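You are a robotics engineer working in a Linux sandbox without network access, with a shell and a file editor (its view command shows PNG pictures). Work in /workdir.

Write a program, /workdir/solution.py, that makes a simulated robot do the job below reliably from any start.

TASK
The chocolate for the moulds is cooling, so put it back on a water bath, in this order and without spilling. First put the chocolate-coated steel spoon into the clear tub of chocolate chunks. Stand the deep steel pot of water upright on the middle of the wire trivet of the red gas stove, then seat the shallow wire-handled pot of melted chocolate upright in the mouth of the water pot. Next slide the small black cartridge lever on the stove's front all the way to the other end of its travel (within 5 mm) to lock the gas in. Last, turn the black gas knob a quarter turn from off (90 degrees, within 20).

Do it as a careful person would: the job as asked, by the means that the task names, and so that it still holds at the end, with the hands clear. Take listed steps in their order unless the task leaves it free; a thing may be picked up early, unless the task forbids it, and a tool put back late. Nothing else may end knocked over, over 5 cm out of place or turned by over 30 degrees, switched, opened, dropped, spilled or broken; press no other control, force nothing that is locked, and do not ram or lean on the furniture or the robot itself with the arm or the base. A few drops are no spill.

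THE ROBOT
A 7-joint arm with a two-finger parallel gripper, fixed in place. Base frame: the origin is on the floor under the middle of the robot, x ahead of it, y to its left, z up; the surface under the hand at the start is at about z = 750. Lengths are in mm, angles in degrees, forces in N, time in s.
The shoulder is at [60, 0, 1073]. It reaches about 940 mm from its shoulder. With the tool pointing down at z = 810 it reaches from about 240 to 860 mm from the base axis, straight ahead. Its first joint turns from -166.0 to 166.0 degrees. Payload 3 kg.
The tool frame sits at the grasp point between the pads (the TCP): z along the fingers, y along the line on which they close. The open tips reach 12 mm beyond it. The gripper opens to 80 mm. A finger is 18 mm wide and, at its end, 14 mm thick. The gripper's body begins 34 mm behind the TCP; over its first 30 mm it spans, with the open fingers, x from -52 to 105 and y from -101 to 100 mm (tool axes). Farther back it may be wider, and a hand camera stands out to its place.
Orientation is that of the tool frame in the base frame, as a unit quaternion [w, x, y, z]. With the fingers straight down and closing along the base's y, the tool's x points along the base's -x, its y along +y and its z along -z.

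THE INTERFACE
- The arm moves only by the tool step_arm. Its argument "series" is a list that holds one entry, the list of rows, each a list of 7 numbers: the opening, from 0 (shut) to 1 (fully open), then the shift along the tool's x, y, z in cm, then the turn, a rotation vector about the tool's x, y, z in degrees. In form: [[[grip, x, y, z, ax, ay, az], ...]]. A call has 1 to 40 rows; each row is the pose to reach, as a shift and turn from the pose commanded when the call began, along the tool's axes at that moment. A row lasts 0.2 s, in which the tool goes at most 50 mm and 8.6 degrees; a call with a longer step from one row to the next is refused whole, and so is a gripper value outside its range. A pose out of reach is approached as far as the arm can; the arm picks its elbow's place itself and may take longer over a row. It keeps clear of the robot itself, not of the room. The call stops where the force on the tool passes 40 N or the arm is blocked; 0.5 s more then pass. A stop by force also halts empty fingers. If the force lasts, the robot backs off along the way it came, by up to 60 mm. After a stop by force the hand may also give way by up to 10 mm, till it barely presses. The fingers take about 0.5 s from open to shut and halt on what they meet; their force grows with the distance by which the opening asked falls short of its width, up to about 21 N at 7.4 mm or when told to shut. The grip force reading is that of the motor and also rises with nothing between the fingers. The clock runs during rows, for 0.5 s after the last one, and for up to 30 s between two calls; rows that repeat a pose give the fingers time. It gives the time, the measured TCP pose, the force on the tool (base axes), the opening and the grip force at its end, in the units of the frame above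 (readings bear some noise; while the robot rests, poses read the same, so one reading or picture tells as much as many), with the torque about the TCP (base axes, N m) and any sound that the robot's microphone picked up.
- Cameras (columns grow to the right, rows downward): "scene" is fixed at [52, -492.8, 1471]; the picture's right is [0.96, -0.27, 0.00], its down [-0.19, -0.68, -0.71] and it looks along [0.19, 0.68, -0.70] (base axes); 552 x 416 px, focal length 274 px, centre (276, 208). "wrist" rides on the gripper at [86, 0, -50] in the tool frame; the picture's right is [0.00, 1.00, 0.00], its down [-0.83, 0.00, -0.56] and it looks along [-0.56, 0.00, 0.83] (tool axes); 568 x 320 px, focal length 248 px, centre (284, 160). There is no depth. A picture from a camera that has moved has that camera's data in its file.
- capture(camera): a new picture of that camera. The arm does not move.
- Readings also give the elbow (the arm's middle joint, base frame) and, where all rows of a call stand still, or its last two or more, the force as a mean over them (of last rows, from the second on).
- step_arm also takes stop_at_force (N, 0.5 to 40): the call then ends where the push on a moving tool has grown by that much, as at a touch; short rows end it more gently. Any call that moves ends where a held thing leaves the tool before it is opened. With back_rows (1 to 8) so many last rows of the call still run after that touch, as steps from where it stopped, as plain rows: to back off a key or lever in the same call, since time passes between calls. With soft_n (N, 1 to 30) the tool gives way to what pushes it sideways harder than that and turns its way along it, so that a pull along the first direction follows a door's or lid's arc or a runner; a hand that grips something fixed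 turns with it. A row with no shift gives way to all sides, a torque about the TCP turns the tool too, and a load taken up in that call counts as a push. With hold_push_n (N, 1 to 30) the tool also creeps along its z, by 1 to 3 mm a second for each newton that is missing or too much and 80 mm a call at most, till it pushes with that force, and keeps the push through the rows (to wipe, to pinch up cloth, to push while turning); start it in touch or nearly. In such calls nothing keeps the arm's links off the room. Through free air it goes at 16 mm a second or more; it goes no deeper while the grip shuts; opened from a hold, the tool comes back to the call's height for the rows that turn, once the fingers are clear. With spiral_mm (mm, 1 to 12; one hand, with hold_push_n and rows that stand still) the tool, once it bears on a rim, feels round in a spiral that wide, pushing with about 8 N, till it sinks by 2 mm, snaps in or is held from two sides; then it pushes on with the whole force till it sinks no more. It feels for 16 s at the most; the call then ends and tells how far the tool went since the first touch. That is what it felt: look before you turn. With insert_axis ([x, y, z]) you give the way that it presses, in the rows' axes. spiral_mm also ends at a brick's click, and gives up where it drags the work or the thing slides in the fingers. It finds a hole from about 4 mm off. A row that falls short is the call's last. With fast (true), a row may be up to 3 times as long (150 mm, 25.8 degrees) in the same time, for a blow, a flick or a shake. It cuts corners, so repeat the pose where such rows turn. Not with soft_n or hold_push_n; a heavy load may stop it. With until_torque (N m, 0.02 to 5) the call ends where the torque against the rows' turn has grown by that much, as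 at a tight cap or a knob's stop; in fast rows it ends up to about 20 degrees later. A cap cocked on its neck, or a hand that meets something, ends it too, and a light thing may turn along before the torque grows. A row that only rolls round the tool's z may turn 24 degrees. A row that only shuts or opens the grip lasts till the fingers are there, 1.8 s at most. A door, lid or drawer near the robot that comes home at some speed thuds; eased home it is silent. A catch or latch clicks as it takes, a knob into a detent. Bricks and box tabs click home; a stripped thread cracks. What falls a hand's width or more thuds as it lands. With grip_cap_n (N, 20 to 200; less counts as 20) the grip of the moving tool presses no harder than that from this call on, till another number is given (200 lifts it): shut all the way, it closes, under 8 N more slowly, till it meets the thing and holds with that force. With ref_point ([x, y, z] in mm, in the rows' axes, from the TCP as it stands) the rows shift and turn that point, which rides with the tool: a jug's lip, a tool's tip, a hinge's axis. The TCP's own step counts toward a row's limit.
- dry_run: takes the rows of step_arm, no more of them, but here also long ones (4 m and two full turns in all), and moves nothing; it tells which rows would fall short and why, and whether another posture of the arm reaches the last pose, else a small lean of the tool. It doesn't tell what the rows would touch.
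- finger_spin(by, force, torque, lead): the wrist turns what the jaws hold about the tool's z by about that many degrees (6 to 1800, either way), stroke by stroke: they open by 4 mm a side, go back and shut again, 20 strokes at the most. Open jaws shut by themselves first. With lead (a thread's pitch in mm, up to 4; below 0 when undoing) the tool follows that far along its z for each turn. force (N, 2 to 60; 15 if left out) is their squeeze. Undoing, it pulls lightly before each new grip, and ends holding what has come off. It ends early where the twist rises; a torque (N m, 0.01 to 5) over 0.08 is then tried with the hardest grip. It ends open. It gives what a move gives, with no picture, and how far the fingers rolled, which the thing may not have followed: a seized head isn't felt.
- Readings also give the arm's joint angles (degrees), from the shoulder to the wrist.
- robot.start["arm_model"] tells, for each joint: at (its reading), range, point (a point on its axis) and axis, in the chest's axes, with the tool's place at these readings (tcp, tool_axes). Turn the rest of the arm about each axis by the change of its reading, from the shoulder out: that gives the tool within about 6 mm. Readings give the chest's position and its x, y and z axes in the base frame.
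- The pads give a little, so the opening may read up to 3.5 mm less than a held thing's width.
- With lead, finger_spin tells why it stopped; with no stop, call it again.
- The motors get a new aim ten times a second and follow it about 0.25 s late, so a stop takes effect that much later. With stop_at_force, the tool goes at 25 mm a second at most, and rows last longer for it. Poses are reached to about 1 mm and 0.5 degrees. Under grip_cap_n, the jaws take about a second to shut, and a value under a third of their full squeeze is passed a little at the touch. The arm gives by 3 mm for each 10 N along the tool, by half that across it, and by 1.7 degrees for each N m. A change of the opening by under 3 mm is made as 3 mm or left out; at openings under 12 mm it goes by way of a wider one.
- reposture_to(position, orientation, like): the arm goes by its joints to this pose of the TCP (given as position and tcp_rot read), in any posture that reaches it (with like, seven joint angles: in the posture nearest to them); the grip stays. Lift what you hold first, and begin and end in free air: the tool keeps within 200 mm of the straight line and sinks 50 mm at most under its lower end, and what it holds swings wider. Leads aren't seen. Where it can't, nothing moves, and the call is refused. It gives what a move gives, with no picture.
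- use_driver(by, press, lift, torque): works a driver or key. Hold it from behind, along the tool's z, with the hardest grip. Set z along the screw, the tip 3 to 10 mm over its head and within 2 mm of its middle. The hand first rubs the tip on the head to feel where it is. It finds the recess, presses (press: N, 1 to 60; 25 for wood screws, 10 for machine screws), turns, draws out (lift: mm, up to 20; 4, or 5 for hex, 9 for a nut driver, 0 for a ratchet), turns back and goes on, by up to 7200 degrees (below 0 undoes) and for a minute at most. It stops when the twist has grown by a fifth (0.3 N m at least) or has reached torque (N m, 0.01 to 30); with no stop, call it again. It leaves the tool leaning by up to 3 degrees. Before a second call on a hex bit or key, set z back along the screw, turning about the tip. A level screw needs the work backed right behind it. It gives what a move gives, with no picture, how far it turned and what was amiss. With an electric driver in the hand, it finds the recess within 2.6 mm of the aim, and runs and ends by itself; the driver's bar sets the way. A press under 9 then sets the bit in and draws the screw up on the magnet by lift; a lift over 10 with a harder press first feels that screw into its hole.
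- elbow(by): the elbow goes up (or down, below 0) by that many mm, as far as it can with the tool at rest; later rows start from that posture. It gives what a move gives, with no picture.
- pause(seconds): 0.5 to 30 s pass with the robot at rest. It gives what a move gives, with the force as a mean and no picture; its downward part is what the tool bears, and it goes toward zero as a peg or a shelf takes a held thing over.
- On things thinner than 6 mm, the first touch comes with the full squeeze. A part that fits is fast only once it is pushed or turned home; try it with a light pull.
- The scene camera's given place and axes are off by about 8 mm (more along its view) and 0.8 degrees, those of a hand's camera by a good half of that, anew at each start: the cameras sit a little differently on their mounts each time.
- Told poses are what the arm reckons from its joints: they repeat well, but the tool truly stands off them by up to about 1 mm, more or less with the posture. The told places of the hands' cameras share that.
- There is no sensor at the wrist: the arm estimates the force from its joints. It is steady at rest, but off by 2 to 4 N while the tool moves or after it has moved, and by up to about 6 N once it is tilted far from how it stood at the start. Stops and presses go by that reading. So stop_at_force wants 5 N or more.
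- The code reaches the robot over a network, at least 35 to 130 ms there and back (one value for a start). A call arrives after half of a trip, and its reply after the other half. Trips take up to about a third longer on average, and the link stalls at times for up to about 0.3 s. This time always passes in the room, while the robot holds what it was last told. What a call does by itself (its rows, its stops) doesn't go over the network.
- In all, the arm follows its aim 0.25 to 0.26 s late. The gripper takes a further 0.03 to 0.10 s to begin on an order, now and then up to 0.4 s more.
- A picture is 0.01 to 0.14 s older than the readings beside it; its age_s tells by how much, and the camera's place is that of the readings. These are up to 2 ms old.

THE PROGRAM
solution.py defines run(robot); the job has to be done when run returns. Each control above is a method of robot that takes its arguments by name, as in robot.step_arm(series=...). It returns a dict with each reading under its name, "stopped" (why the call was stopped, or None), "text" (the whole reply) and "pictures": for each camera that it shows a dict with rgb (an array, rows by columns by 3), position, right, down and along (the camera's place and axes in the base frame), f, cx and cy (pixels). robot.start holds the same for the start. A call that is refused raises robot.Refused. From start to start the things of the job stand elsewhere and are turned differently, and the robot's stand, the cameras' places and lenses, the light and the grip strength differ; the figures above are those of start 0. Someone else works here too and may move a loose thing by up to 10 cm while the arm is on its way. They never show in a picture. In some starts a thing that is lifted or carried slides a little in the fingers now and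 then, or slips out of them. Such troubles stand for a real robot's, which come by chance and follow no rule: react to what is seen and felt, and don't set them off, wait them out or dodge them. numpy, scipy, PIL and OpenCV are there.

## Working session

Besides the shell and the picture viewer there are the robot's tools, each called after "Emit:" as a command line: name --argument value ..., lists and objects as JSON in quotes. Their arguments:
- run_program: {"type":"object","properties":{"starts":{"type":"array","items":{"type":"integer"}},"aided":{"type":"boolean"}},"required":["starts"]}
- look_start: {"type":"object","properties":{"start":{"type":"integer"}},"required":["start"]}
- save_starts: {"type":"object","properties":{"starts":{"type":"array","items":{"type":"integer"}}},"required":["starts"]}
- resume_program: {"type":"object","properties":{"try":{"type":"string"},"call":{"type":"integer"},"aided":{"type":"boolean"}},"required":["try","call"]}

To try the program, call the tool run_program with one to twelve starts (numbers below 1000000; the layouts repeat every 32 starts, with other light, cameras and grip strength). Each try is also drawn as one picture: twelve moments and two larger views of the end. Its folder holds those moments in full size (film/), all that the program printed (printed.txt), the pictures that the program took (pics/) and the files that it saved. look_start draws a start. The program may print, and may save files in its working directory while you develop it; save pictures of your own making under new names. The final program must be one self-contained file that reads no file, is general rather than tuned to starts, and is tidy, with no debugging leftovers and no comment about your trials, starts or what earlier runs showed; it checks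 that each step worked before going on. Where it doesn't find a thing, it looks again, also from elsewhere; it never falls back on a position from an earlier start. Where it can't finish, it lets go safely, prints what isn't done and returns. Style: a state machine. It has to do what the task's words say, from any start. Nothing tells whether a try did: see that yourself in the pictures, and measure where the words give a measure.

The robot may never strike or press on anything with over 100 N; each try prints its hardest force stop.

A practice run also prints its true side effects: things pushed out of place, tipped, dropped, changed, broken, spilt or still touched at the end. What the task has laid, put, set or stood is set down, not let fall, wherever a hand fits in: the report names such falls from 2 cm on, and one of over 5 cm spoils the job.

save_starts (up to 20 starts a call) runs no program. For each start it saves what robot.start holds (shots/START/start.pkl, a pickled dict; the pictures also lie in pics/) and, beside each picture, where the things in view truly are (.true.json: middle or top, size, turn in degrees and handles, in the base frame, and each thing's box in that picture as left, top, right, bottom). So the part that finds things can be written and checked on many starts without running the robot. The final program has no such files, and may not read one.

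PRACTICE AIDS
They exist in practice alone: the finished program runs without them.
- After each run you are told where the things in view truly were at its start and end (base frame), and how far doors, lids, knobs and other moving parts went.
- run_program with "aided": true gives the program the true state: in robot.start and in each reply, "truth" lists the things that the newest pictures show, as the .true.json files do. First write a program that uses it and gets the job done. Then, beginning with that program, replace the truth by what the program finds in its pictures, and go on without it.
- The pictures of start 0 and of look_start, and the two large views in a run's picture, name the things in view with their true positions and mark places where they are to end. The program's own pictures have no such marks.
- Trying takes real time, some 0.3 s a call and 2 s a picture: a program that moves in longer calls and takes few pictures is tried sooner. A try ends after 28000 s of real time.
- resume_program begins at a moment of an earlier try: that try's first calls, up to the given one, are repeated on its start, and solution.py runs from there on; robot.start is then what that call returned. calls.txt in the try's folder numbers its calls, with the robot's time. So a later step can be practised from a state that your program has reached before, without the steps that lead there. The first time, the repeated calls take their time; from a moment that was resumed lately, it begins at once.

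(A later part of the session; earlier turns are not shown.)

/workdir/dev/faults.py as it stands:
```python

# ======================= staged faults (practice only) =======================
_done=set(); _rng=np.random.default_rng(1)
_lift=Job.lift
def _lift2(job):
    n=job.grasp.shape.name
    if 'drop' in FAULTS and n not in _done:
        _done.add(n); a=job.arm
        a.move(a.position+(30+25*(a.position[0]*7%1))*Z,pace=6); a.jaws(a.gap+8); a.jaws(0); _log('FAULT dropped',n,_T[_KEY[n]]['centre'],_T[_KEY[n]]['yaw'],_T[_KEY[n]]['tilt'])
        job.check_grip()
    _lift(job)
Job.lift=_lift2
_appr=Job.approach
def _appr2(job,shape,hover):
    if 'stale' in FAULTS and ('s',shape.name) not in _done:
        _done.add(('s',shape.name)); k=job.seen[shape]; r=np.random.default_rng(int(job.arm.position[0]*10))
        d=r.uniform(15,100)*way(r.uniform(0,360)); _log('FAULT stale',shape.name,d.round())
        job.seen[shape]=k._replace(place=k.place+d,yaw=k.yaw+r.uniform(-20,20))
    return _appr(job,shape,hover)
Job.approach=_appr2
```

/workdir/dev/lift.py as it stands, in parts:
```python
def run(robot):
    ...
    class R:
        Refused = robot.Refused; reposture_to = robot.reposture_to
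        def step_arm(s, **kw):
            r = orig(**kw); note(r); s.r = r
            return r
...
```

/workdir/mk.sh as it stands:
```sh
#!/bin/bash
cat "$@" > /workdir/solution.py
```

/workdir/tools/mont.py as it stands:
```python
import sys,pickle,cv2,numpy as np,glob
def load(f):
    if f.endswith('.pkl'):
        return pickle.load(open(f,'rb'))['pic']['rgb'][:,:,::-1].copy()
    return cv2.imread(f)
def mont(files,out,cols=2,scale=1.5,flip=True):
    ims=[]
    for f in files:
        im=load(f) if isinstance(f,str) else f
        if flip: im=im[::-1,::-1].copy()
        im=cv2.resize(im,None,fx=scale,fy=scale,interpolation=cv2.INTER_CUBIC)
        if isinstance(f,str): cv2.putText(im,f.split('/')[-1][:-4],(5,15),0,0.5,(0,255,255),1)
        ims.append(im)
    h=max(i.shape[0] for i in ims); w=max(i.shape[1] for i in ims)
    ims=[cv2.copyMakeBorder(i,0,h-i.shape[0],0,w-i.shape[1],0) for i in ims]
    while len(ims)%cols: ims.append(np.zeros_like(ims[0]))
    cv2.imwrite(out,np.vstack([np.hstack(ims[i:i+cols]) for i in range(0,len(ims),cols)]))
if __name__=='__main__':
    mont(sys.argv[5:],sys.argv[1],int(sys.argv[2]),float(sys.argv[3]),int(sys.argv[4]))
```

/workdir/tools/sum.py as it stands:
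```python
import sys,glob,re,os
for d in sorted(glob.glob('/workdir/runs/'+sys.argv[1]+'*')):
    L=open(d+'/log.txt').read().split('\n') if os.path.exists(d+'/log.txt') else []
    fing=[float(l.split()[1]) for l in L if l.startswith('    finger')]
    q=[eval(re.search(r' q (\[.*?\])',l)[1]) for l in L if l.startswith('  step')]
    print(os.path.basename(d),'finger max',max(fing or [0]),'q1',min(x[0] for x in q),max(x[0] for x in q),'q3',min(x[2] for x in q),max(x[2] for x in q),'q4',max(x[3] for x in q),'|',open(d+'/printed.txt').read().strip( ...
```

Emit:
run_program --starts '[2042,2045,3001]' --aided true

```text
start 2042: the program crashed; ended at 0 s after 0 calls; force stops 0; side effects: none; picture: runs/025_start2042/film.png
truly, at the start (base frame, mm): dessert spoon middle [628.0, -201.0, 764.0], turned -89.0 degrees; chocolate chunk tub middle [844.0, 46.0, 794.0], turned -84.0 degrees; steel water pot middle [354.0, -462.0, 797.0], turned 34.0 degrees; stove trivet top [806.0, -299.0, 865.0], turned -90.0 degrees; melting pot middle [588.0, 93.0, 784.0], turned -100.0 degrees; water bath top [364.0, -478.0, 790.0], turned 56.0 degrees; cartridge lever middle [669.0, -463.0, 818.0], slid to 0.0 (shut 0.0, open 34.0); gas knob middle [669.0, -407.0, 798.0], turned to 0.0 degrees (shut 0.0, open 170.0); chopping board middle [608.0, -375.0, 754.0], turned -93.0 degrees
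truly, at the end (base frame, mm): dessert spoon middle [628.0, -201.0, 764.0], turned -89.0 degrees; chocolate chunk tub middle [844.0, 46.0, 794.0], turned -84.0 degrees; steel water pot middle [354.0, -462.0, 797.0], turned 34.0 degrees; stove trivet top [806.0, -299.0, 865.0], turned -90.0 degrees; melting pot middle [588.0, 93.0, 784.0], turned -100.0 degrees; water bath top [364.0, -478.0, 790.0], turned 56.0 degrees; cartridge lever middle [669.0, -463.0, 818.0], slid to 0.0 (shut 0.0, open 34.0); gas knob middle [669.0, -407.0, 798.0], turned to 0.0 degrees (shut 0.0, open 170.0); chopping board middle [608.0, -375.0, 754.0], turned -93.0 degrees
truly, parts that move: cartridge lever slides from 0 (shut) to 34 (open) mm: 0 at the start, 0 to 0 on the way, 0 at the end; gas knob turns from 0 (shut) to 170 (open) degrees: 0 at the start, 0 to 0 on the way, 0 at the end
Traceback (most recent call last):
  File "solution.py", line 928, in run
    arm.unwind()
    ~~~~~~~~~~^^
  File "solution.py", line 480, in unwind
    self.read(self.robot.reposture_to(position=[350, 0, TABLE + 400], orientation=[0, 0, 1, 0],
              ~~~~~~~~~~~~~~~~~~~~~~~^^^^^^^^^^^^^^^^^^^^^^^^^^^^^^^^^^^^^^^^^^^^^^^^^^^^^^^^^^
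TypeError: Robot.__getattr__.<locals>.call() takes 0 positional arguments but 1 was given

start 2045: the program crashed; ended at 0 s after 0 calls; force stops 0; side effects: none; picture: runs/025_start2045/film.png
truly, at the start (base frame, mm): dessert spoon middle [628.0, -201.0, 764.0], turned -89.0 degrees; chocolate chunk tub middle [844.0, 46.0, 794.0], turned -84.0 degrees; steel water pot middle [331.0, -393.0, 797.0], turned 46.0 degrees; stove trivet top [806.0, -299.0, 865.0], turned -90.0 degrees; melting pot middle [588.0, 93.0, 784.0], turned -100.0 degrees; water bath top [344.0, -406.0, 790.0], turned 68.0 degrees; cartridge lever middle [669.0, -463.0, 818.0], slid to 0.0 (shut 0.0, open 34.0); gas knob middle [669.0, -407.0, 798.0], turned to 0.0 degrees (shut 0.0, open 170.0); filled mould middle [589.0, -75.0, 753.0], turned 2.0 degrees
truly, at the end (base frame, mm): dessert spoon middle [628.0, -201.0, 764.0], turned -89.0 degrees; chocolate chunk tub middle [844.0, 46.0, 794.0], turned -84.0 degrees; steel water pot middle [331.0, -393.0, 797.0], turned 46.0 degrees; stove trivet top [806.0, -299.0, 865.0], turned -90.0 degrees; melting pot middle [588.0, 93.0, 784.0], turned -100.0 degrees; water bath top [344.0, -406.0, 790.0], turned 68.0 degrees; cartridge lever middle [669.0, -463.0, 818.0], slid to 0.0 (shut 0.0, open 34.0); gas knob middle [669.0, -407.0, 798.0], turned to 0.0 degrees (shut 0.0, open 170.0); filled mould middle [589.0, -75.0, 753.0], turned 2.0 degrees
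truly, parts that move: cartridge lever slides from 0 (shut) to 34 (open) mm: 0 at the start, 0 to 0 on the way, 0 at the end; gas knob turns from 0 (shut) to 170 (open) degrees: 0 at the start, 0 to 0 on the way, 0 at the end
Traceback (most recent call last):
  File "solution.py", line 928, in run
    arm.unwind()
    ~~~~~~~~~~^^
  File "solution.py", line 480, in unwind
    self.read(self.robot.reposture_to(position=[350, 0, TABLE + 400], orientation=[0, 0, 1, 0],
              ~~~~~~~~~~~~~~~~~~~~~~~^^^^^^^^^^^^^^^^^^^^^^^^^^^^^^^^^^^^^^^^^^^^^^^^^^^^^^^^^^
TypeError: Robot.__getattr__.<locals>.call() takes 0 positional arguments but 1 was given

start 3001: the program crashed; ended at 0 s after 0 calls; force stops 0; side effects: none; picture: runs/025_start3001/film.png
truly, at the start (base frame, mm): dessert spoon middle [628.0, -1.0, 764.0], turned -89.0 degrees; chocolate chunk tub middle [844.0, 246.0, 794.0], turned -84.0 degrees; steel water pot middle [385.0, -316.0, 797.0], turned 64.0 degrees; stove trivet top [806.0, -99.0, 865.0], turned -90.0 degrees; melting pot middle [588.0, 293.0, 784.0], turned -100.0 degrees; water bath top [402.0, -324.0, 790.0], turned 86.0 degrees; cartridge lever middle [669.0, -263.0, 818.0], slid to 0.0 (shut 0.0, open 34.0); gas knob middle [669.0, -207.0, 798.0], turned to 0.0 degrees (shut 0.0, open 170.0)
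truly, at the end (base frame, mm): dessert spoon middle [628.0, -1.0, 764.0], turned -89.0 degrees; chocolate chunk tub middle [844.0, 246.0, 794.0], turned -84.0 degrees; steel water pot middle [385.0, -316.0, 797.0], turned 64.0 degrees; stove trivet top [806.0, -99.0, 865.0], turned -90.0 degrees; melting pot middle [588.0, 293.0, 784.0], turned -100.0 degrees; water bath top [402.0, -324.0, 790.0], turned 86.0 degrees; cartridge lever middle [669.0, -263.0, 818.0], slid to 0.0 (shut 0.0, open 34.0); gas knob middle [669.0, -207.0, 798.0], turned to 0.0 degrees (shut 0.0, open 170.0)
truly, parts that move: cartridge lever slides from 0 (shut) to 34 (open) mm: 0 at the start, 0 to 0 on the way, 0 at the end; gas knob turns from 0 (shut) to 170 (open) degrees: 0 at the start, 0 to 0 on the way, 0 at the end
Traceback (most recent call last):
  File "solution.py", line 928, in run
    arm.unwind()
    ~~~~~~~~~~^^
  File "solution.py", line 480, in unwind
    self.read(self.robot.reposture_to(position=[350, 0, TABLE + 400], orientation=[0, 0, 1, 0],
              ~~~~~~~~~~~~~~~~~~~~~~~^^^^^^^^^^^^^^^^^^^^^^^^^^^^^^^^^^^^^^^^^^^^^^^^^^^^^^^^^^
TypeError: Robot.__getattr__.<locals>.call() takes 0 positional arguments but 1 was given
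```

```bash
cd /workdir && sed -i 's/reposture_to = robot.reposture_to/reposture_to = staticmethod(robot.reposture_to)/' dev/lift.py && ./mk.sh src/*.py dev/lift.py
```

```text
(no output)
```

Emit:
run_program --starts '[2042,2045,3001]' --aided true

```text
start 2042: the program ran to its end; ended at 231 s after 100 calls; force stops 0; side effects: none; picture: runs/026_start2042/film.png
truly, at the start (base frame, mm): dessert spoon middle [628.0, -201.0, 764.0], turned -89.0 degrees; chocolate chunk tub middle [844.0, 46.0, 794.0], turned -84.0 degrees; steel water pot middle [354.0, -462.0, 797.0], turned 34.0 degrees; stove trivet top [806.0, -299.0, 865.0], turned -90.0 degrees; melting pot middle [588.0, 93.0, 784.0], turned -100.0 degrees; water bath top [364.0, -478.0, 790.0], turned 56.0 degrees; cartridge lever middle [669.0, -463.0, 818.0], slid to 0.0 (shut 0.0, open 34.0); gas knob middle [669.0, -407.0, 798.0], turned to 0.0 degrees (shut 0.0, open 170.0); chopping board middle [608.0, -375.0, 754.0], turned -93.0 degrees
truly, at the end (base frame, mm): dessert spoon middle [628.0, -201.0, 764.0], turned -89.0 degrees; chocolate chunk tub middle [844.0, 46.0, 794.0], turned -84.0 degrees; steel water pot middle [354.0, -462.0, 797.0], turned 34.0 degrees; stove trivet top [806.0, -299.0, 865.0], turned -90.0 degrees; melting pot middle [590.0, 95.0, 784.0], turned -100.0 degrees; water bath top [364.0, -478.0, 790.0], turned 56.0 degrees; cartridge lever middle [669.0, -463.0, 818.0], slid to 0.0 (shut 0.0, open 34.0); gas knob middle [669.0, -407.0, 798.0], turned to 0.0 degrees (shut 0.0, open 170.0); glossy mould middle [621.0, 263.0, 753.0], turned -83.0 degrees; filled mould middle [589.0, -75.0, 753.0], turned 2.0 degrees; filled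 mould middle [727.0, 34.0, 753.0], turned 4.0 degrees; pointed chocolate chunk middle [801.0, 57.0, 834.0], turned -85.0 degrees; chocolate slab middle [814.0, 52.0, 816.0], turned -85.0 degrees; chocolate slab middle [820.0, 44.0, 791.0], turned -85.0 degrees; chocolate wedge middle [835.0, 95.0, 815.0], turned -85.0 degrees; gold pouch middle [547.0, 374.0, 750.0], its own corners [[490.0, 427.0, 747.0], [476.0, 343.0, 750.0], [604.0, 320.0, 750.0], [618.0, 405.0, 750.0]], 100% lying open
truly, parts that move: cartridge lever slides from 0 (shut) to 34 (open) mm: 0 at the start, 0 to 0 on the way, 0 at the end; gas knob turns from 0 (shut) to 170 (open) degrees: 0 at the start, 0 to 0 on the way, 0 at the end
29 a move was stopped: stopped in row 4: the held thing left the tool; th
-20/2 -20/2 -19/3 -20/3 -19/3 -20/3 -20/3 -20/3
-20/2 -20/2 -20/3 -20/3 -20/3 -20/3 -19/3 -20/3
-19/3 -20/3 -20/3 -20/3 -22/1 -22/1 -22/1 -22/1
-20/2 -21/2 -21/2 -20/3 -20/3 -20/3 -21/3 -21/3
-21/2 -20/2 -21/2 -20/2 -21/3 -20/2 -20/2 -20/2
-20/2 -20/2 -20/2 -20/2 -20/2 -20/2 -20/2 -21/2

start 2045: the program ran to its end; ended at 201 s after 88 calls; force stops 0; side effects: melting pot was dropped, not set down; melting pot was let fall 7 cm into its place; picture: runs/026_start2045/film.png
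truly, at the start (base frame, mm): dessert spoon middle [628.0, -201.0, 764.0], turned -89.0 degrees; chocolate chunk tub middle [844.0, 46.0, 794.0], turned -84.0 degrees; steel water pot middle [331.0, -393.0, 797.0], turned 46.0 degrees; stove trivet top [806.0, -299.0, 865.0], turned -90.0 degrees; melting pot middle [588.0, 93.0, 784.0], turned -100.0 degrees; water bath top [344.0, -406.0, 790.0], turned 68.0 degrees; cartridge lever middle [669.0, -463.0, 818.0], slid to 0.0 (shut 0.0, open 34.0); gas knob middle [669.0, -407.0, 798.0], turned to 0.0 degrees (shut 0.0, open 170.0); filled mould middle [589.0, -75.0, 753.0], turned 2.0 degrees
truly, at the end (base frame, mm): dessert spoon middle [628.0, -201.0, 764.0], turned -89.0 degrees; chocolate chunk tub middle [844.0, 46.0, 794.0], turned -84.0 degrees; steel water pot middle [331.0, -393.0, 797.0], turned 46.0 degrees; stove trivet top [806.0, -299.0, 865.0], turned -90.0 degrees; melting pot middle [571.0, 87.0, 784.0], turned -91.0 degrees; water bath top [344.0, -406.0, 790.0], turned 68.0 degrees; gas knob middle [669.0, -407.0, 798.0], turned to 0.0 degrees (shut 0.0, open 170.0); filled mould middle [589.0, -75.0, 753.0], turned 2.0 degrees; glossy mould middle [621.0, 263.0, 753.0], turned -83.0 degrees; filled mould middle [727.0, 34.0, 753.0], turned 4.0 degrees; pointed chocolate chunk middle [801.0, 57.0, 834.0], turned -85.0 degrees; chocolate slab middle [814.0, 52.0, 816.0], turned -85.0 degrees; chocolate slab middle [820.0, 44.0, 791.0], turned -85.0 degrees; chocolate wedge middle [835.0, 95.0, 815.0], turned -85.0 degrees; gold pouch middle [561.0, 377.0, 751.0], its own corners [[518.0, 442.0, 747.0], [484.0, 363.0, 751.0], [604.0, 312.0, 750.0], [638.0, 391.0, 750.0]], 100% lying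 open; chocolate slab middle [839.0, 79.0, 766.0], turned -84.0 degrees
truly, parts that move: cartridge lever slides from 0 (shut) to 34 (open) mm: 0 at the start, 0 to 0 on the way, 0 at the end; gas knob turns from 0 (shut) to 170 (open) degrees: 0 at the start, 0 to 0 on the way, 0 at the end
-21/2 -22/2 -21/2 -22/2 -22/2 -21/2 -22/2 -21/2
29 a move was stopped: stopped in row 4: the held thing left the tool; th
-21/2 -20/2 -21/2 -20/2 -20/2 -21/2 -20/2 -21/2
-21/2 -21/2 -21/2 -21/2 -21/2 -22/2 -20/2 -21/2
-21/2 -21/2 89 a move was stopped: stopped in row 4: the held thing left the tool; th
-20/2 -24/3 90 a move was stopped: stopped in row 4: the held thing left the tool; th
-21/2 -21/2 -21/2 -21/2 -21/2 -20/2 -21/2 -21/2

start 3001: the program ran to its end; ended at 241 s after 108 calls; force stops 0; side effects: none; picture: runs/026_start3001/film.png
truly, at the start (base frame, mm): dessert spoon middle [628.0, -1.0, 764.0], turned -89.0 degrees; chocolate chunk tub middle [844.0, 246.0, 794.0], turned -84.0 degrees; steel water pot middle [385.0, -316.0, 797.0], turned 64.0 degrees; stove trivet top [806.0, -99.0, 865.0], turned -90.0 degrees; melting pot middle [588.0, 293.0, 784.0], turned -100.0 degrees; water bath top [402.0, -324.0, 790.0], turned 86.0 degrees; cartridge lever middle [669.0, -263.0, 818.0], slid to 0.0 (shut 0.0, open 34.0); gas knob middle [669.0, -207.0, 798.0], turned to 0.0 degrees (shut 0.0, open 170.0)
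truly, at the end (base frame, mm): dessert spoon middle [628.0, -1.0, 764.0], turned -89.0 degrees; chocolate chunk tub middle [844.0, 246.0, 794.0], turned -84.0 degrees; steel water pot middle [385.0, -316.0, 797.0], turned 64.0 degrees; stove trivet top [806.0, -99.0, 865.0], turned -90.0 degrees; melting pot middle [589.0, 297.0, 784.0], turned -102.0 degrees; gas knob middle [669.0, -207.0, 798.0], turned to 0.0 degrees (shut 0.0, open 170.0); glossy mould middle [621.0, 463.0, 753.0], turned -83.0 degrees; filled mould middle [589.0, 125.0, 753.0], turned 2.0 degrees; filled mould middle [727.0, 234.0, 753.0], turned 4.0 degrees; pointed chocolate chunk middle [801.0, 257.0, 834.0], turned -85.0 degrees; chocolate slab middle [814.0, 252.0, 816.0], turned -85.0 degrees; chocolate slab middle [820.0, 244.0, 791.0], turned -85.0 degrees; chocolate wedge middle [835.0, 295.0, 815.0], turned -85.0 degrees; gold pouch middle [547.0, 574.0, 750.0], its own corners [[490.0, 627.0, 747.0], [476.0, 543.0, 750.0], [604.0, 520.0, 750.0], [618.0, 605.0, 750.0]], 100% lying open; gold pouch middle [552.0, 576.0, 750.0], its own corners [[500.0, 634.0, 747.0], [478.0, 551.0, 750.0], [604.0, 518.0, 750.0], [626.0, 601.0, 750.0]], 100% lying open; gold pouch middle [561.0, 577.0, 751.0], its own corners [[518.0, 642.0, 747.0], [484.0, 563.0, 751.0], [604.0, 512.0, 750.0], [638.0, 591.0, 750.0]], 100% lying open
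truly, parts that move: cartridge lever slides from 0 (shut) to 34 (open) mm: 0 at the start, 0 to 0 on the way, 0 at the end; gas knob turns from 0 (shut) to 170 (open) degrees: 0 at the start, 0 to 0 on the way, 0 at the end
-20/3 -20/3 -20/2 -20/3 -20/3 -20/3 -20/3 -21/3
-21/2 -20/2 -20/2 -26/1 -27/1 -30/2 -30/2 -30/2
-21/2 -21/2 -20/2 -20/3 -20/3 -20/3 -20/3 -20/3
-21/2 -21/2 -21/2 -21/2 -24/1 -24/1 -23/1 -24/1
-21/2 -21/2 -20/2 -21/2 -21/2 -26/2 -26/2 -26/2
-21/2 -21/2 -21/2 -26/0 -26/0 -26/0 -26/0 -26/0
-20/3 -20/3 -20/3 -20/3 -20/3 -20/3 -21/3 -20/3
```

```bash
cd /workdir && sed -i "s/if 'drop' in FAULTS and n not in _done:/if n in FAULTS and n not in _done:/" dev/faults.py && (cat src/*.py dev/wrap.py; echo "FAULTS=('spoon','stale')"; cat dev/faults.py) > solution.py
```

```text
(no output)
```

Emit:
run_program --starts '[3009,3011,3012,3013]' --aided true

```text
start 3009: the program ran to its end; ended at 381 s after 198 calls; force stops 0; side effects: none; picture: runs/027_start3009/film.png
truly, at the start (base frame, mm): dessert spoon middle [628.0, -1.0, 764.0], turned -89.0 degrees; chocolate chunk tub middle [844.0, 246.0, 794.0], turned -84.0 degrees; steel water pot middle [345.0, -133.0, 797.0], turned -52.0 degrees; stove trivet top [806.0, -99.0, 865.0], turned -90.0 degrees; melting pot middle [588.0, 293.0, 784.0], turned -100.0 degrees; water bath top [330.0, -145.0, 790.0], turned -30.0 degrees; cartridge lever middle [669.0, -263.0, 818.0], slid to 0.0 (shut 0.0, open 34.0); gas knob middle [669.0, -207.0, 798.0], turned to 0.0 degrees (shut 0.0, open 170.0); filled mould middle [589.0, 125.0, 753.0], turned 2.0 degrees
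truly, at the end (base frame, mm): dessert spoon middle [840.0, 247.0, 825.0], turned -96.0 degrees; chocolate chunk tub middle [844.0, 246.0, 794.0], turned -85.0 degrees; steel water pot middle [810.0, -118.0, 912.0], turned 171.0 degrees; stove trivet top [806.0, -99.0, 865.0], turned -90.0 degrees; melting pot middle [781.0, -80.0, 946.0], turned -121.0 degrees; cartridge lever middle [669.0, -263.0, 784.0], slid to 34.0 (shut 0.0, open 34.0); gas knob middle [669.0, -207.0, 798.0], turned to 90.5 degrees (shut 0.0, open 170.0); chopping board middle [608.0, -175.0, 754.0], turned -93.0 degrees; cartridge cover middle [817.0, -260.0, 832.0], turned to -0.0 degrees (shut 0.0, open 100.0); wire trivet middle [812.0, -90.0, 853.0], turned -90.0 degrees; foil wrapper middle [668.0, -427.0, 751.0], its own corners [[619.0, -419.0, 751.0], [647.0, -472.0, 751.0], [717.0, -435.0, 750.0], [689.0, -382.0, 751.0]], 100% lying open; foil wrapper middle [671.0, -433.0, 751.0], its own corners [[621.0, -437.0, 751.0], [661.0, -482.0, 751.0], [721.0, -429.0, 751.0], [681.0, -384.0, 751.0]], 100% lying open; foil wrapper middle [674.0, -435.0, 751.0], its own corners [[624.0, -433.0, 751.0], [658.0, -482.0, 751.0], [724.0, -437.0, 751.0], [690.0, -388.0, 751.0]], 100% lying open; portable gas stove middle [810.0, -127.0, 806.0], turned -91.0 degrees; gas cartridge middle [824.0, -250.0, 803.0], turned 89.0 degrees; label sheet middle [703.0, -466.0, 750.0], its own corners [[501.0, -322.0, 750.0], [507.0, -619.0, 751.0], [905.0, -610.0, 750.0], [899.0, -313.0, 750.0]], 100% lying open
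truly, parts that move: cartridge lever slides from 0 (shut) to 34 (open) mm: 0 at the start, 0 to 34 on the way, 34 at the end; gas knob turns from 0 (shut) to 170 (open) degrees: 0 at the start, 0 to 90.5 on the way, 90.5 at the end; cartridge cover turns from 0 (shut) to 100 (open) degrees: -0 at the start, -0 to -0 on the way, -0 at the end
take_spoon: the spoon has slipped out
Done.

start 3011: the program ran to its end; ended at 365 s after 198 calls; force stops 0; side effects: none; picture: runs/027_start3011/film.png
truly, at the start (base frame, mm): dessert spoon middle [628.0, 149.0, 764.0], turned -89.0 degrees; chocolate chunk tub middle [844.0, 396.0, 794.0], turned -84.0 degrees; steel water pot middle [406.0, -97.0, 797.0], turned -115.0 degrees; stove trivet top [806.0, 51.0, 865.0], turned -90.0 degrees; melting pot middle [588.0, 443.0, 784.0], turned -100.0 degrees; water bath top [389.0, -89.0, 790.0], turned -93.0 degrees; cartridge lever middle [669.0, -113.0, 818.0], slid to 0.0 (shut 0.0, open 34.0); gas knob middle [669.0, -57.0, 798.0], turned to 0.0 degrees (shut 0.0, open 170.0); chopping board middle [608.0, -25.0, 754.0], turned -93.0 degrees
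truly, at the end (base frame, mm): dessert spoon middle [843.0, 398.0, 825.0], turned -99.0 degrees; chocolate chunk tub middle [844.0, 396.0, 794.0], turned -85.0 degrees; steel water pot middle [809.0, 71.0, 912.0], turned 2.0 degrees; stove trivet top [806.0, 51.0, 865.0], turned -90.0 degrees; melting pot middle [775.0, 73.0, 947.0], turned -121.0 degrees; cartridge lever middle [669.0, -113.0, 784.0], slid to 34.0 (shut 0.0, open 34.0); gas knob middle [669.0, -57.0, 798.0], turned to 90.1 degrees (shut 0.0, open 170.0); chopping board middle [608.0, -25.0, 754.0], turned -93.0 degrees; cartridge cover middle [816.0, -110.0, 832.0], turned to -0.0 degrees (shut 0.0, open 100.0); foil wrapper middle [668.0, -277.0, 751.0], its own corners [[619.0, -269.0, 751.0], [647.0, -322.0, 751.0], [717.0, -285.0, 750.0], [689.0, -232.0, 751.0]], 100% lying open; wire trivet middle [812.0, 60.0, 853.0], turned -90.0 degrees; foil wrapper middle [671.0, -283.0, 751.0], its own corners [[621.0, -287.0, 751.0], [661.0, -332.0, 751.0], [721.0, -279.0, 751.0], [681.0, -234.0, 751.0]], 100% lying open; foil wrapper middle [674.0, -285.0, 751.0], its own corners [[624.0, -283.0, 751.0], [658.0, -332.0, 751.0], [724.0, -287.0, 751.0], [690.0, -238.0, 751.0]], 100% lying open; portable gas stove middle [810.0, 23.0, 806.0], turned -91.0 degrees; gas cartridge middle [824.0, -100.0, 803.0], turned 89.0 degrees; label sheet middle [703.0, -316.0, 750.0], its own corners [[501.0, -172.0, 750.0], [507.0, -469.0, 751.0], [905.0, -460.0, 750.0], [899.0, -163.0, 750.0]], 100% lying open
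truly, parts that move: cartridge lever slides from 0 (shut) to 34 (open) mm: 0 at the start, 0 to 34 on the way, 34 at the end; gas knob turns from 0 (shut) to 170 (open) degrees: 0 at the start, 0 to 90.1 on the way, 90.1 at the end; cartridge cover turns from 0 (shut) to 100 (open) degrees: -0 at the start, -0 to -0 on the way, -0 at the end
take_spoon: the spoon has slipped out
Done.

start 3012: the program ran to its end; ended at 383 s after 199 calls; force stops 0; side effects: none; picture: runs/027_start3012/film.png
truly, at the start (base frame, mm): dessert spoon middle [678.0, 49.0, 764.0], turned -89.0 degrees; chocolate chunk tub middle [894.0, 295.0, 794.0], turned -85.0 degrees; steel water pot middle [307.0, -123.0, 797.0], turned 73.0 degrees; stove trivet top [856.0, -49.0, 865.0], turned -90.0 degrees; melting pot middle [639.0, 342.0, 784.0], turned -100.0 degrees; cartridge lever middle [719.0, -213.0, 818.0], slid to 0.0 (shut 0.0, open 34.0); gas knob middle [719.0, -157.0, 798.0], turned to 0.0 degrees (shut 0.0, open 170.0); chopping board middle [658.0, -125.0, 754.0], turned -93.0 degrees
truly, at the end (base frame, mm): dessert spoon middle [896.0, 299.0, 825.0], turned -101.0 degrees; chocolate chunk tub middle [894.0, 295.0, 794.0], turned -85.0 degrees; steel water pot middle [864.0, -28.0, 912.0], turned -6.0 degrees; stove trivet top [856.0, -49.0, 865.0], turned -90.0 degrees; melting pot middle [829.0, -28.0, 946.0], turned -119.0 degrees; cartridge lever middle [719.0, -213.0, 784.0], slid to 34.0 (shut 0.0, open 34.0); gas knob middle [719.0, -157.0, 798.0], turned to 90.1 degrees (shut 0.0, open 170.0); chopping board middle [658.0, -125.0, 754.0], turned -93.0 degrees; cartridge cover middle [866.0, -210.0, 832.0], turned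 to -0.0 degrees (shut 0.0, open 100.0); foil wrapper middle [718.0, -377.0, 751.0], its own corners [[669.0, -369.0, 751.0], [697.0, -422.0, 751.0], [767.0, -385.0, 750.0], [739.0, -332.0, 751.0]], 100% lying open; wire trivet middle [862.0, -41.0, 853.0], turned -90.0 degrees; foil wrapper middle [721.0, -383.0, 751.0], its own corners [[671.0, -387.0, 751.0], [710.0, -432.0, 751.0], [771.0, -380.0, 751.0], [731.0, -334.0, 751.0]], 100% lying open; foil wrapper middle [724.0, -385.0, 751.0], its own corners [[674.0, -383.0, 751.0], [708.0, -432.0, 751.0], [774.0, -388.0, 751.0], [740.0, -338.0, 751.0]], 100% lying open; portable gas stove middle [860.0, -78.0, 806.0], turned -91.0 degrees; gas cartridge middle [874.0, -200.0, 803.0], turned -91.0 degrees; label sheet middle [753.0, -416.0, 750.0], its own corners [[551.0, -272.0, 750.0], [557.0, -569.0, 751.0], [955.0, -560.0, 750.0], [949.0, -264.0, 750.0]], 100% lying open
truly, parts that move: cartridge lever slides from 0 (shut) to 34 (open) mm: 0 at the start, 0 to 34 on the way, 34 at the end; gas knob turns from 0 (shut) to 170 (open) degrees: 0 at the start, 0 to 90.1 on the way, 90.1 at the end; cartridge cover turns from 0 (shut) to 100 (open) degrees: -0 at the start, -0 to -0 on the way, -0 at the end
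take_spoon: the spoon has slipped out
Done.

start 3013: the program ran to its end; ended at 382 s after 198 calls; force stops 0; side effects: none; picture: runs/027_start3013/film.png
truly, at the start (base frame, mm): dessert spoon middle [628.0, 99.0, 764.0], turned -89.0 degrees; chocolate chunk tub middle [844.0, 346.0, 794.0], turned -84.0 degrees; steel water pot middle [333.0, -244.0, 797.0], turned 149.0 degrees; stove trivet top [806.0, 1.0, 865.0], turned -90.0 degrees; melting pot middle [588.0, 393.0, 784.0], turned -100.0 degrees; water bath top [343.0, -228.0, 790.0], turned 171.0 degrees; cartridge lever middle [669.0, -163.0, 818.0], slid to 0.0 (shut 0.0, open 34.0); gas knob middle [669.0, -107.0, 798.0], turned to 0.0 degrees (shut 0.0, open 170.0); wire trivet middle [812.0, 9.0, 853.0], turned -90.0 degrees; chopping board middle [608.0, -75.0, 754.0], turned -93.0 degrees
truly, at the end (base frame, mm): dessert spoon middle [837.0, 343.0, 832.0], turned -99.0 degrees; chocolate chunk tub middle [844.0, 346.0, 794.0], turned -85.0 degrees; steel water pot middle [812.0, 23.0, 912.0], turned -1.0 degrees; stove trivet top [806.0, 1.0, 865.0], turned -90.0 degrees; melting pot middle [777.0, 24.0, 947.0], turned -119.0 degrees; cartridge lever middle [669.0, -163.0, 784.0], slid to 34.0 (shut 0.0, open 34.0); gas knob middle [669.0, -107.0, 798.0], turned to 90.3 degrees (shut 0.0, open 170.0); chopping board middle [608.0, -75.0, 754.0], turned -93.0 degrees; cartridge cover middle [816.0, -160.0, 832.0], turned to -0.0 degrees (shut 0.0, open 100.0); foil wrapper middle [668.0, -327.0, 751.0], its own corners [[619.0, -319.0, 751.0], [647.0, -372.0, 751.0], [717.0, -335.0, 750.0], [689.0, -282.0, 751.0]], 100% lying open; wire trivet middle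 [812.0, 10.0, 853.0], turned -90.0 degrees; foil wrapper middle [671.0, -333.0, 751.0], its own corners [[621.0, -337.0, 751.0], [661.0, -382.0, 751.0], [721.0, -329.0, 751.0], [681.0, -284.0, 751.0]], 100% lying open; foil wrapper middle [674.0, -335.0, 751.0], its own corners [[624.0, -333.0, 751.0], [658.0, -382.0, 751.0], [724.0, -337.0, 751.0], [690.0, -288.0, 751.0]], 100% lying open; portable gas stove middle [810.0, -27.0, 806.0], turned -91.0 degrees; gas cartridge middle [824.0, -150.0, 803.0], turned -91.0 degrees; label sheet middle [703.0, -366.0, 750.0], its own corners [[501.0, -222.0, 750.0], [507.0, -519.0, 751.0], [905.0, -510.0, 750.0], [899.0, -213.0, 750.0]], 100% lying open
truly, parts that move: cartridge lever slides from 0 (shut) to 34 (open) mm: 0 at the start, 0 to 34 on the way, 34 at the end; gas knob turns from 0 (shut) to 170 (open) degrees: 0 at the start, 0 to 90.3 on the way, 90.3 at the end; cartridge cover turns from 0 (shut) to 100 (open) degrees: -0 at the start, -0 to -0 on the way, -0 at the end
take_spoon: the spoon has slipped out
Done.
```

```bash
cd /workdir && python3 tools/sum.py 027; sed -n '/FAULT dropped/,/== take_water_pot/p' runs/027_start3013/log.txt | grep "(\[\|FAULT\|match spoon 1\|change" | cut -c1-220; python3 tools/mont.py tmp/m.png 2 1.1 1 runs/027_*/v_*_check_spoon.pkl
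```

```text
027_start3009 finger max 0.01 q1 -63 18 q3 -17 56 q4 173 | take_spoon: the spoon has slipped out / Done. []
027_start3011 finger max -0.0 q1 -33 44 q3 -42 40 q4 167 | take_spoon: the spoon has slipped out / Done. []
027_start3012 finger max 0.01 q1 -45 35 q3 -52 44 q4 174 | take_spoon: the spoon has slipped out / Done. []
027_start3013 finger max 0.0 q1 -47 32 q3 -33 42 q4 163 | take_spoon: the spoon has slipped out / Done. []
FAULT dropped spoon [609,96,764] -79.0 24
  step 5  t 85.5 [625.4,76.4,806.9] f [1.4,1.1,-2.5] gap 0.0 q [29,34,-29,131,-53,-16,-28]  ([609,96,764],-79,24)
    match spoon 1 reach 45 [607.4,98.4,766] 102.0 0.34
  step 8  t 121.3 [610.2,78.8,804.7] f [0.2,2.4,-2.4] gap 7.6 q [17,31,-18,136,-43,-18,-53]  ([611,96,795],-77,20)
  step 13  t 124.5 [610.2,78.8,945.1] f [0.5,3.4,-3.1] gap 7.6 q [-38,9,42,142,-26,4,-74]  ([611,96,935],-77,20)
FAULT stale tub [ 44. -54.   0.]
  step 22  t 129.5 [865.2,248,946.3] f [0.1,0.7,-1.2] gap 7.6 q [10,52,14,67,-45,40,-23]  ([876,263,938],-110,25)
  step 30  t 136.3 [805.8,296.7,981.9] f [1.2,1.7,-1.4] gap 7.6 q [14,50,15,59,-18,63,32]  ([824,297,974],179,12)
  step 18  t 140.6 [825.9,238.8,981] f [-0.9,2.3,-1.6] gap 7.6 q [2,52,25,59,-17,64,-18]  ([838,252,973],-137,12)
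  step 9  t 143.2 [815.4,267.5,985.4] f [0.6,0.8,-2.3] gap 7.6 q [8,51,19,58,-16,65,6]  ([831,275,977],-159,11)
  step 21  t 148.3 [821.2,301.7,947.3] f [0,0.2,-0.6] gap 7.6 q [15,50,16,68,-43,50,-20]  ([831,315,938],-113,20)
  step 6  t 150.3 [832.2,326.8,888.5] f [-1.4,2.2,0.2] gap 7.6 q [18,61,14,58,-43,50,-20]  ([842,341,878],-112,20)
  step 16 5 t 154.2 [832.7,326.4,846.1] f [0.3,1,2.4] gap 1.6 q [19,65,13,56,-44,47,-19] stopped in row 16: the force on the tool changed by as much as was ask ([837,343,838],-102,64)
  step 5  t 156.0 [832.8,326.6,848.5] f [1.1,0.6,5.2] gap 13.2 q [19,65,13,56,-44,47,-19]  ([837,342,833],-99,19)
    change 0.512
```

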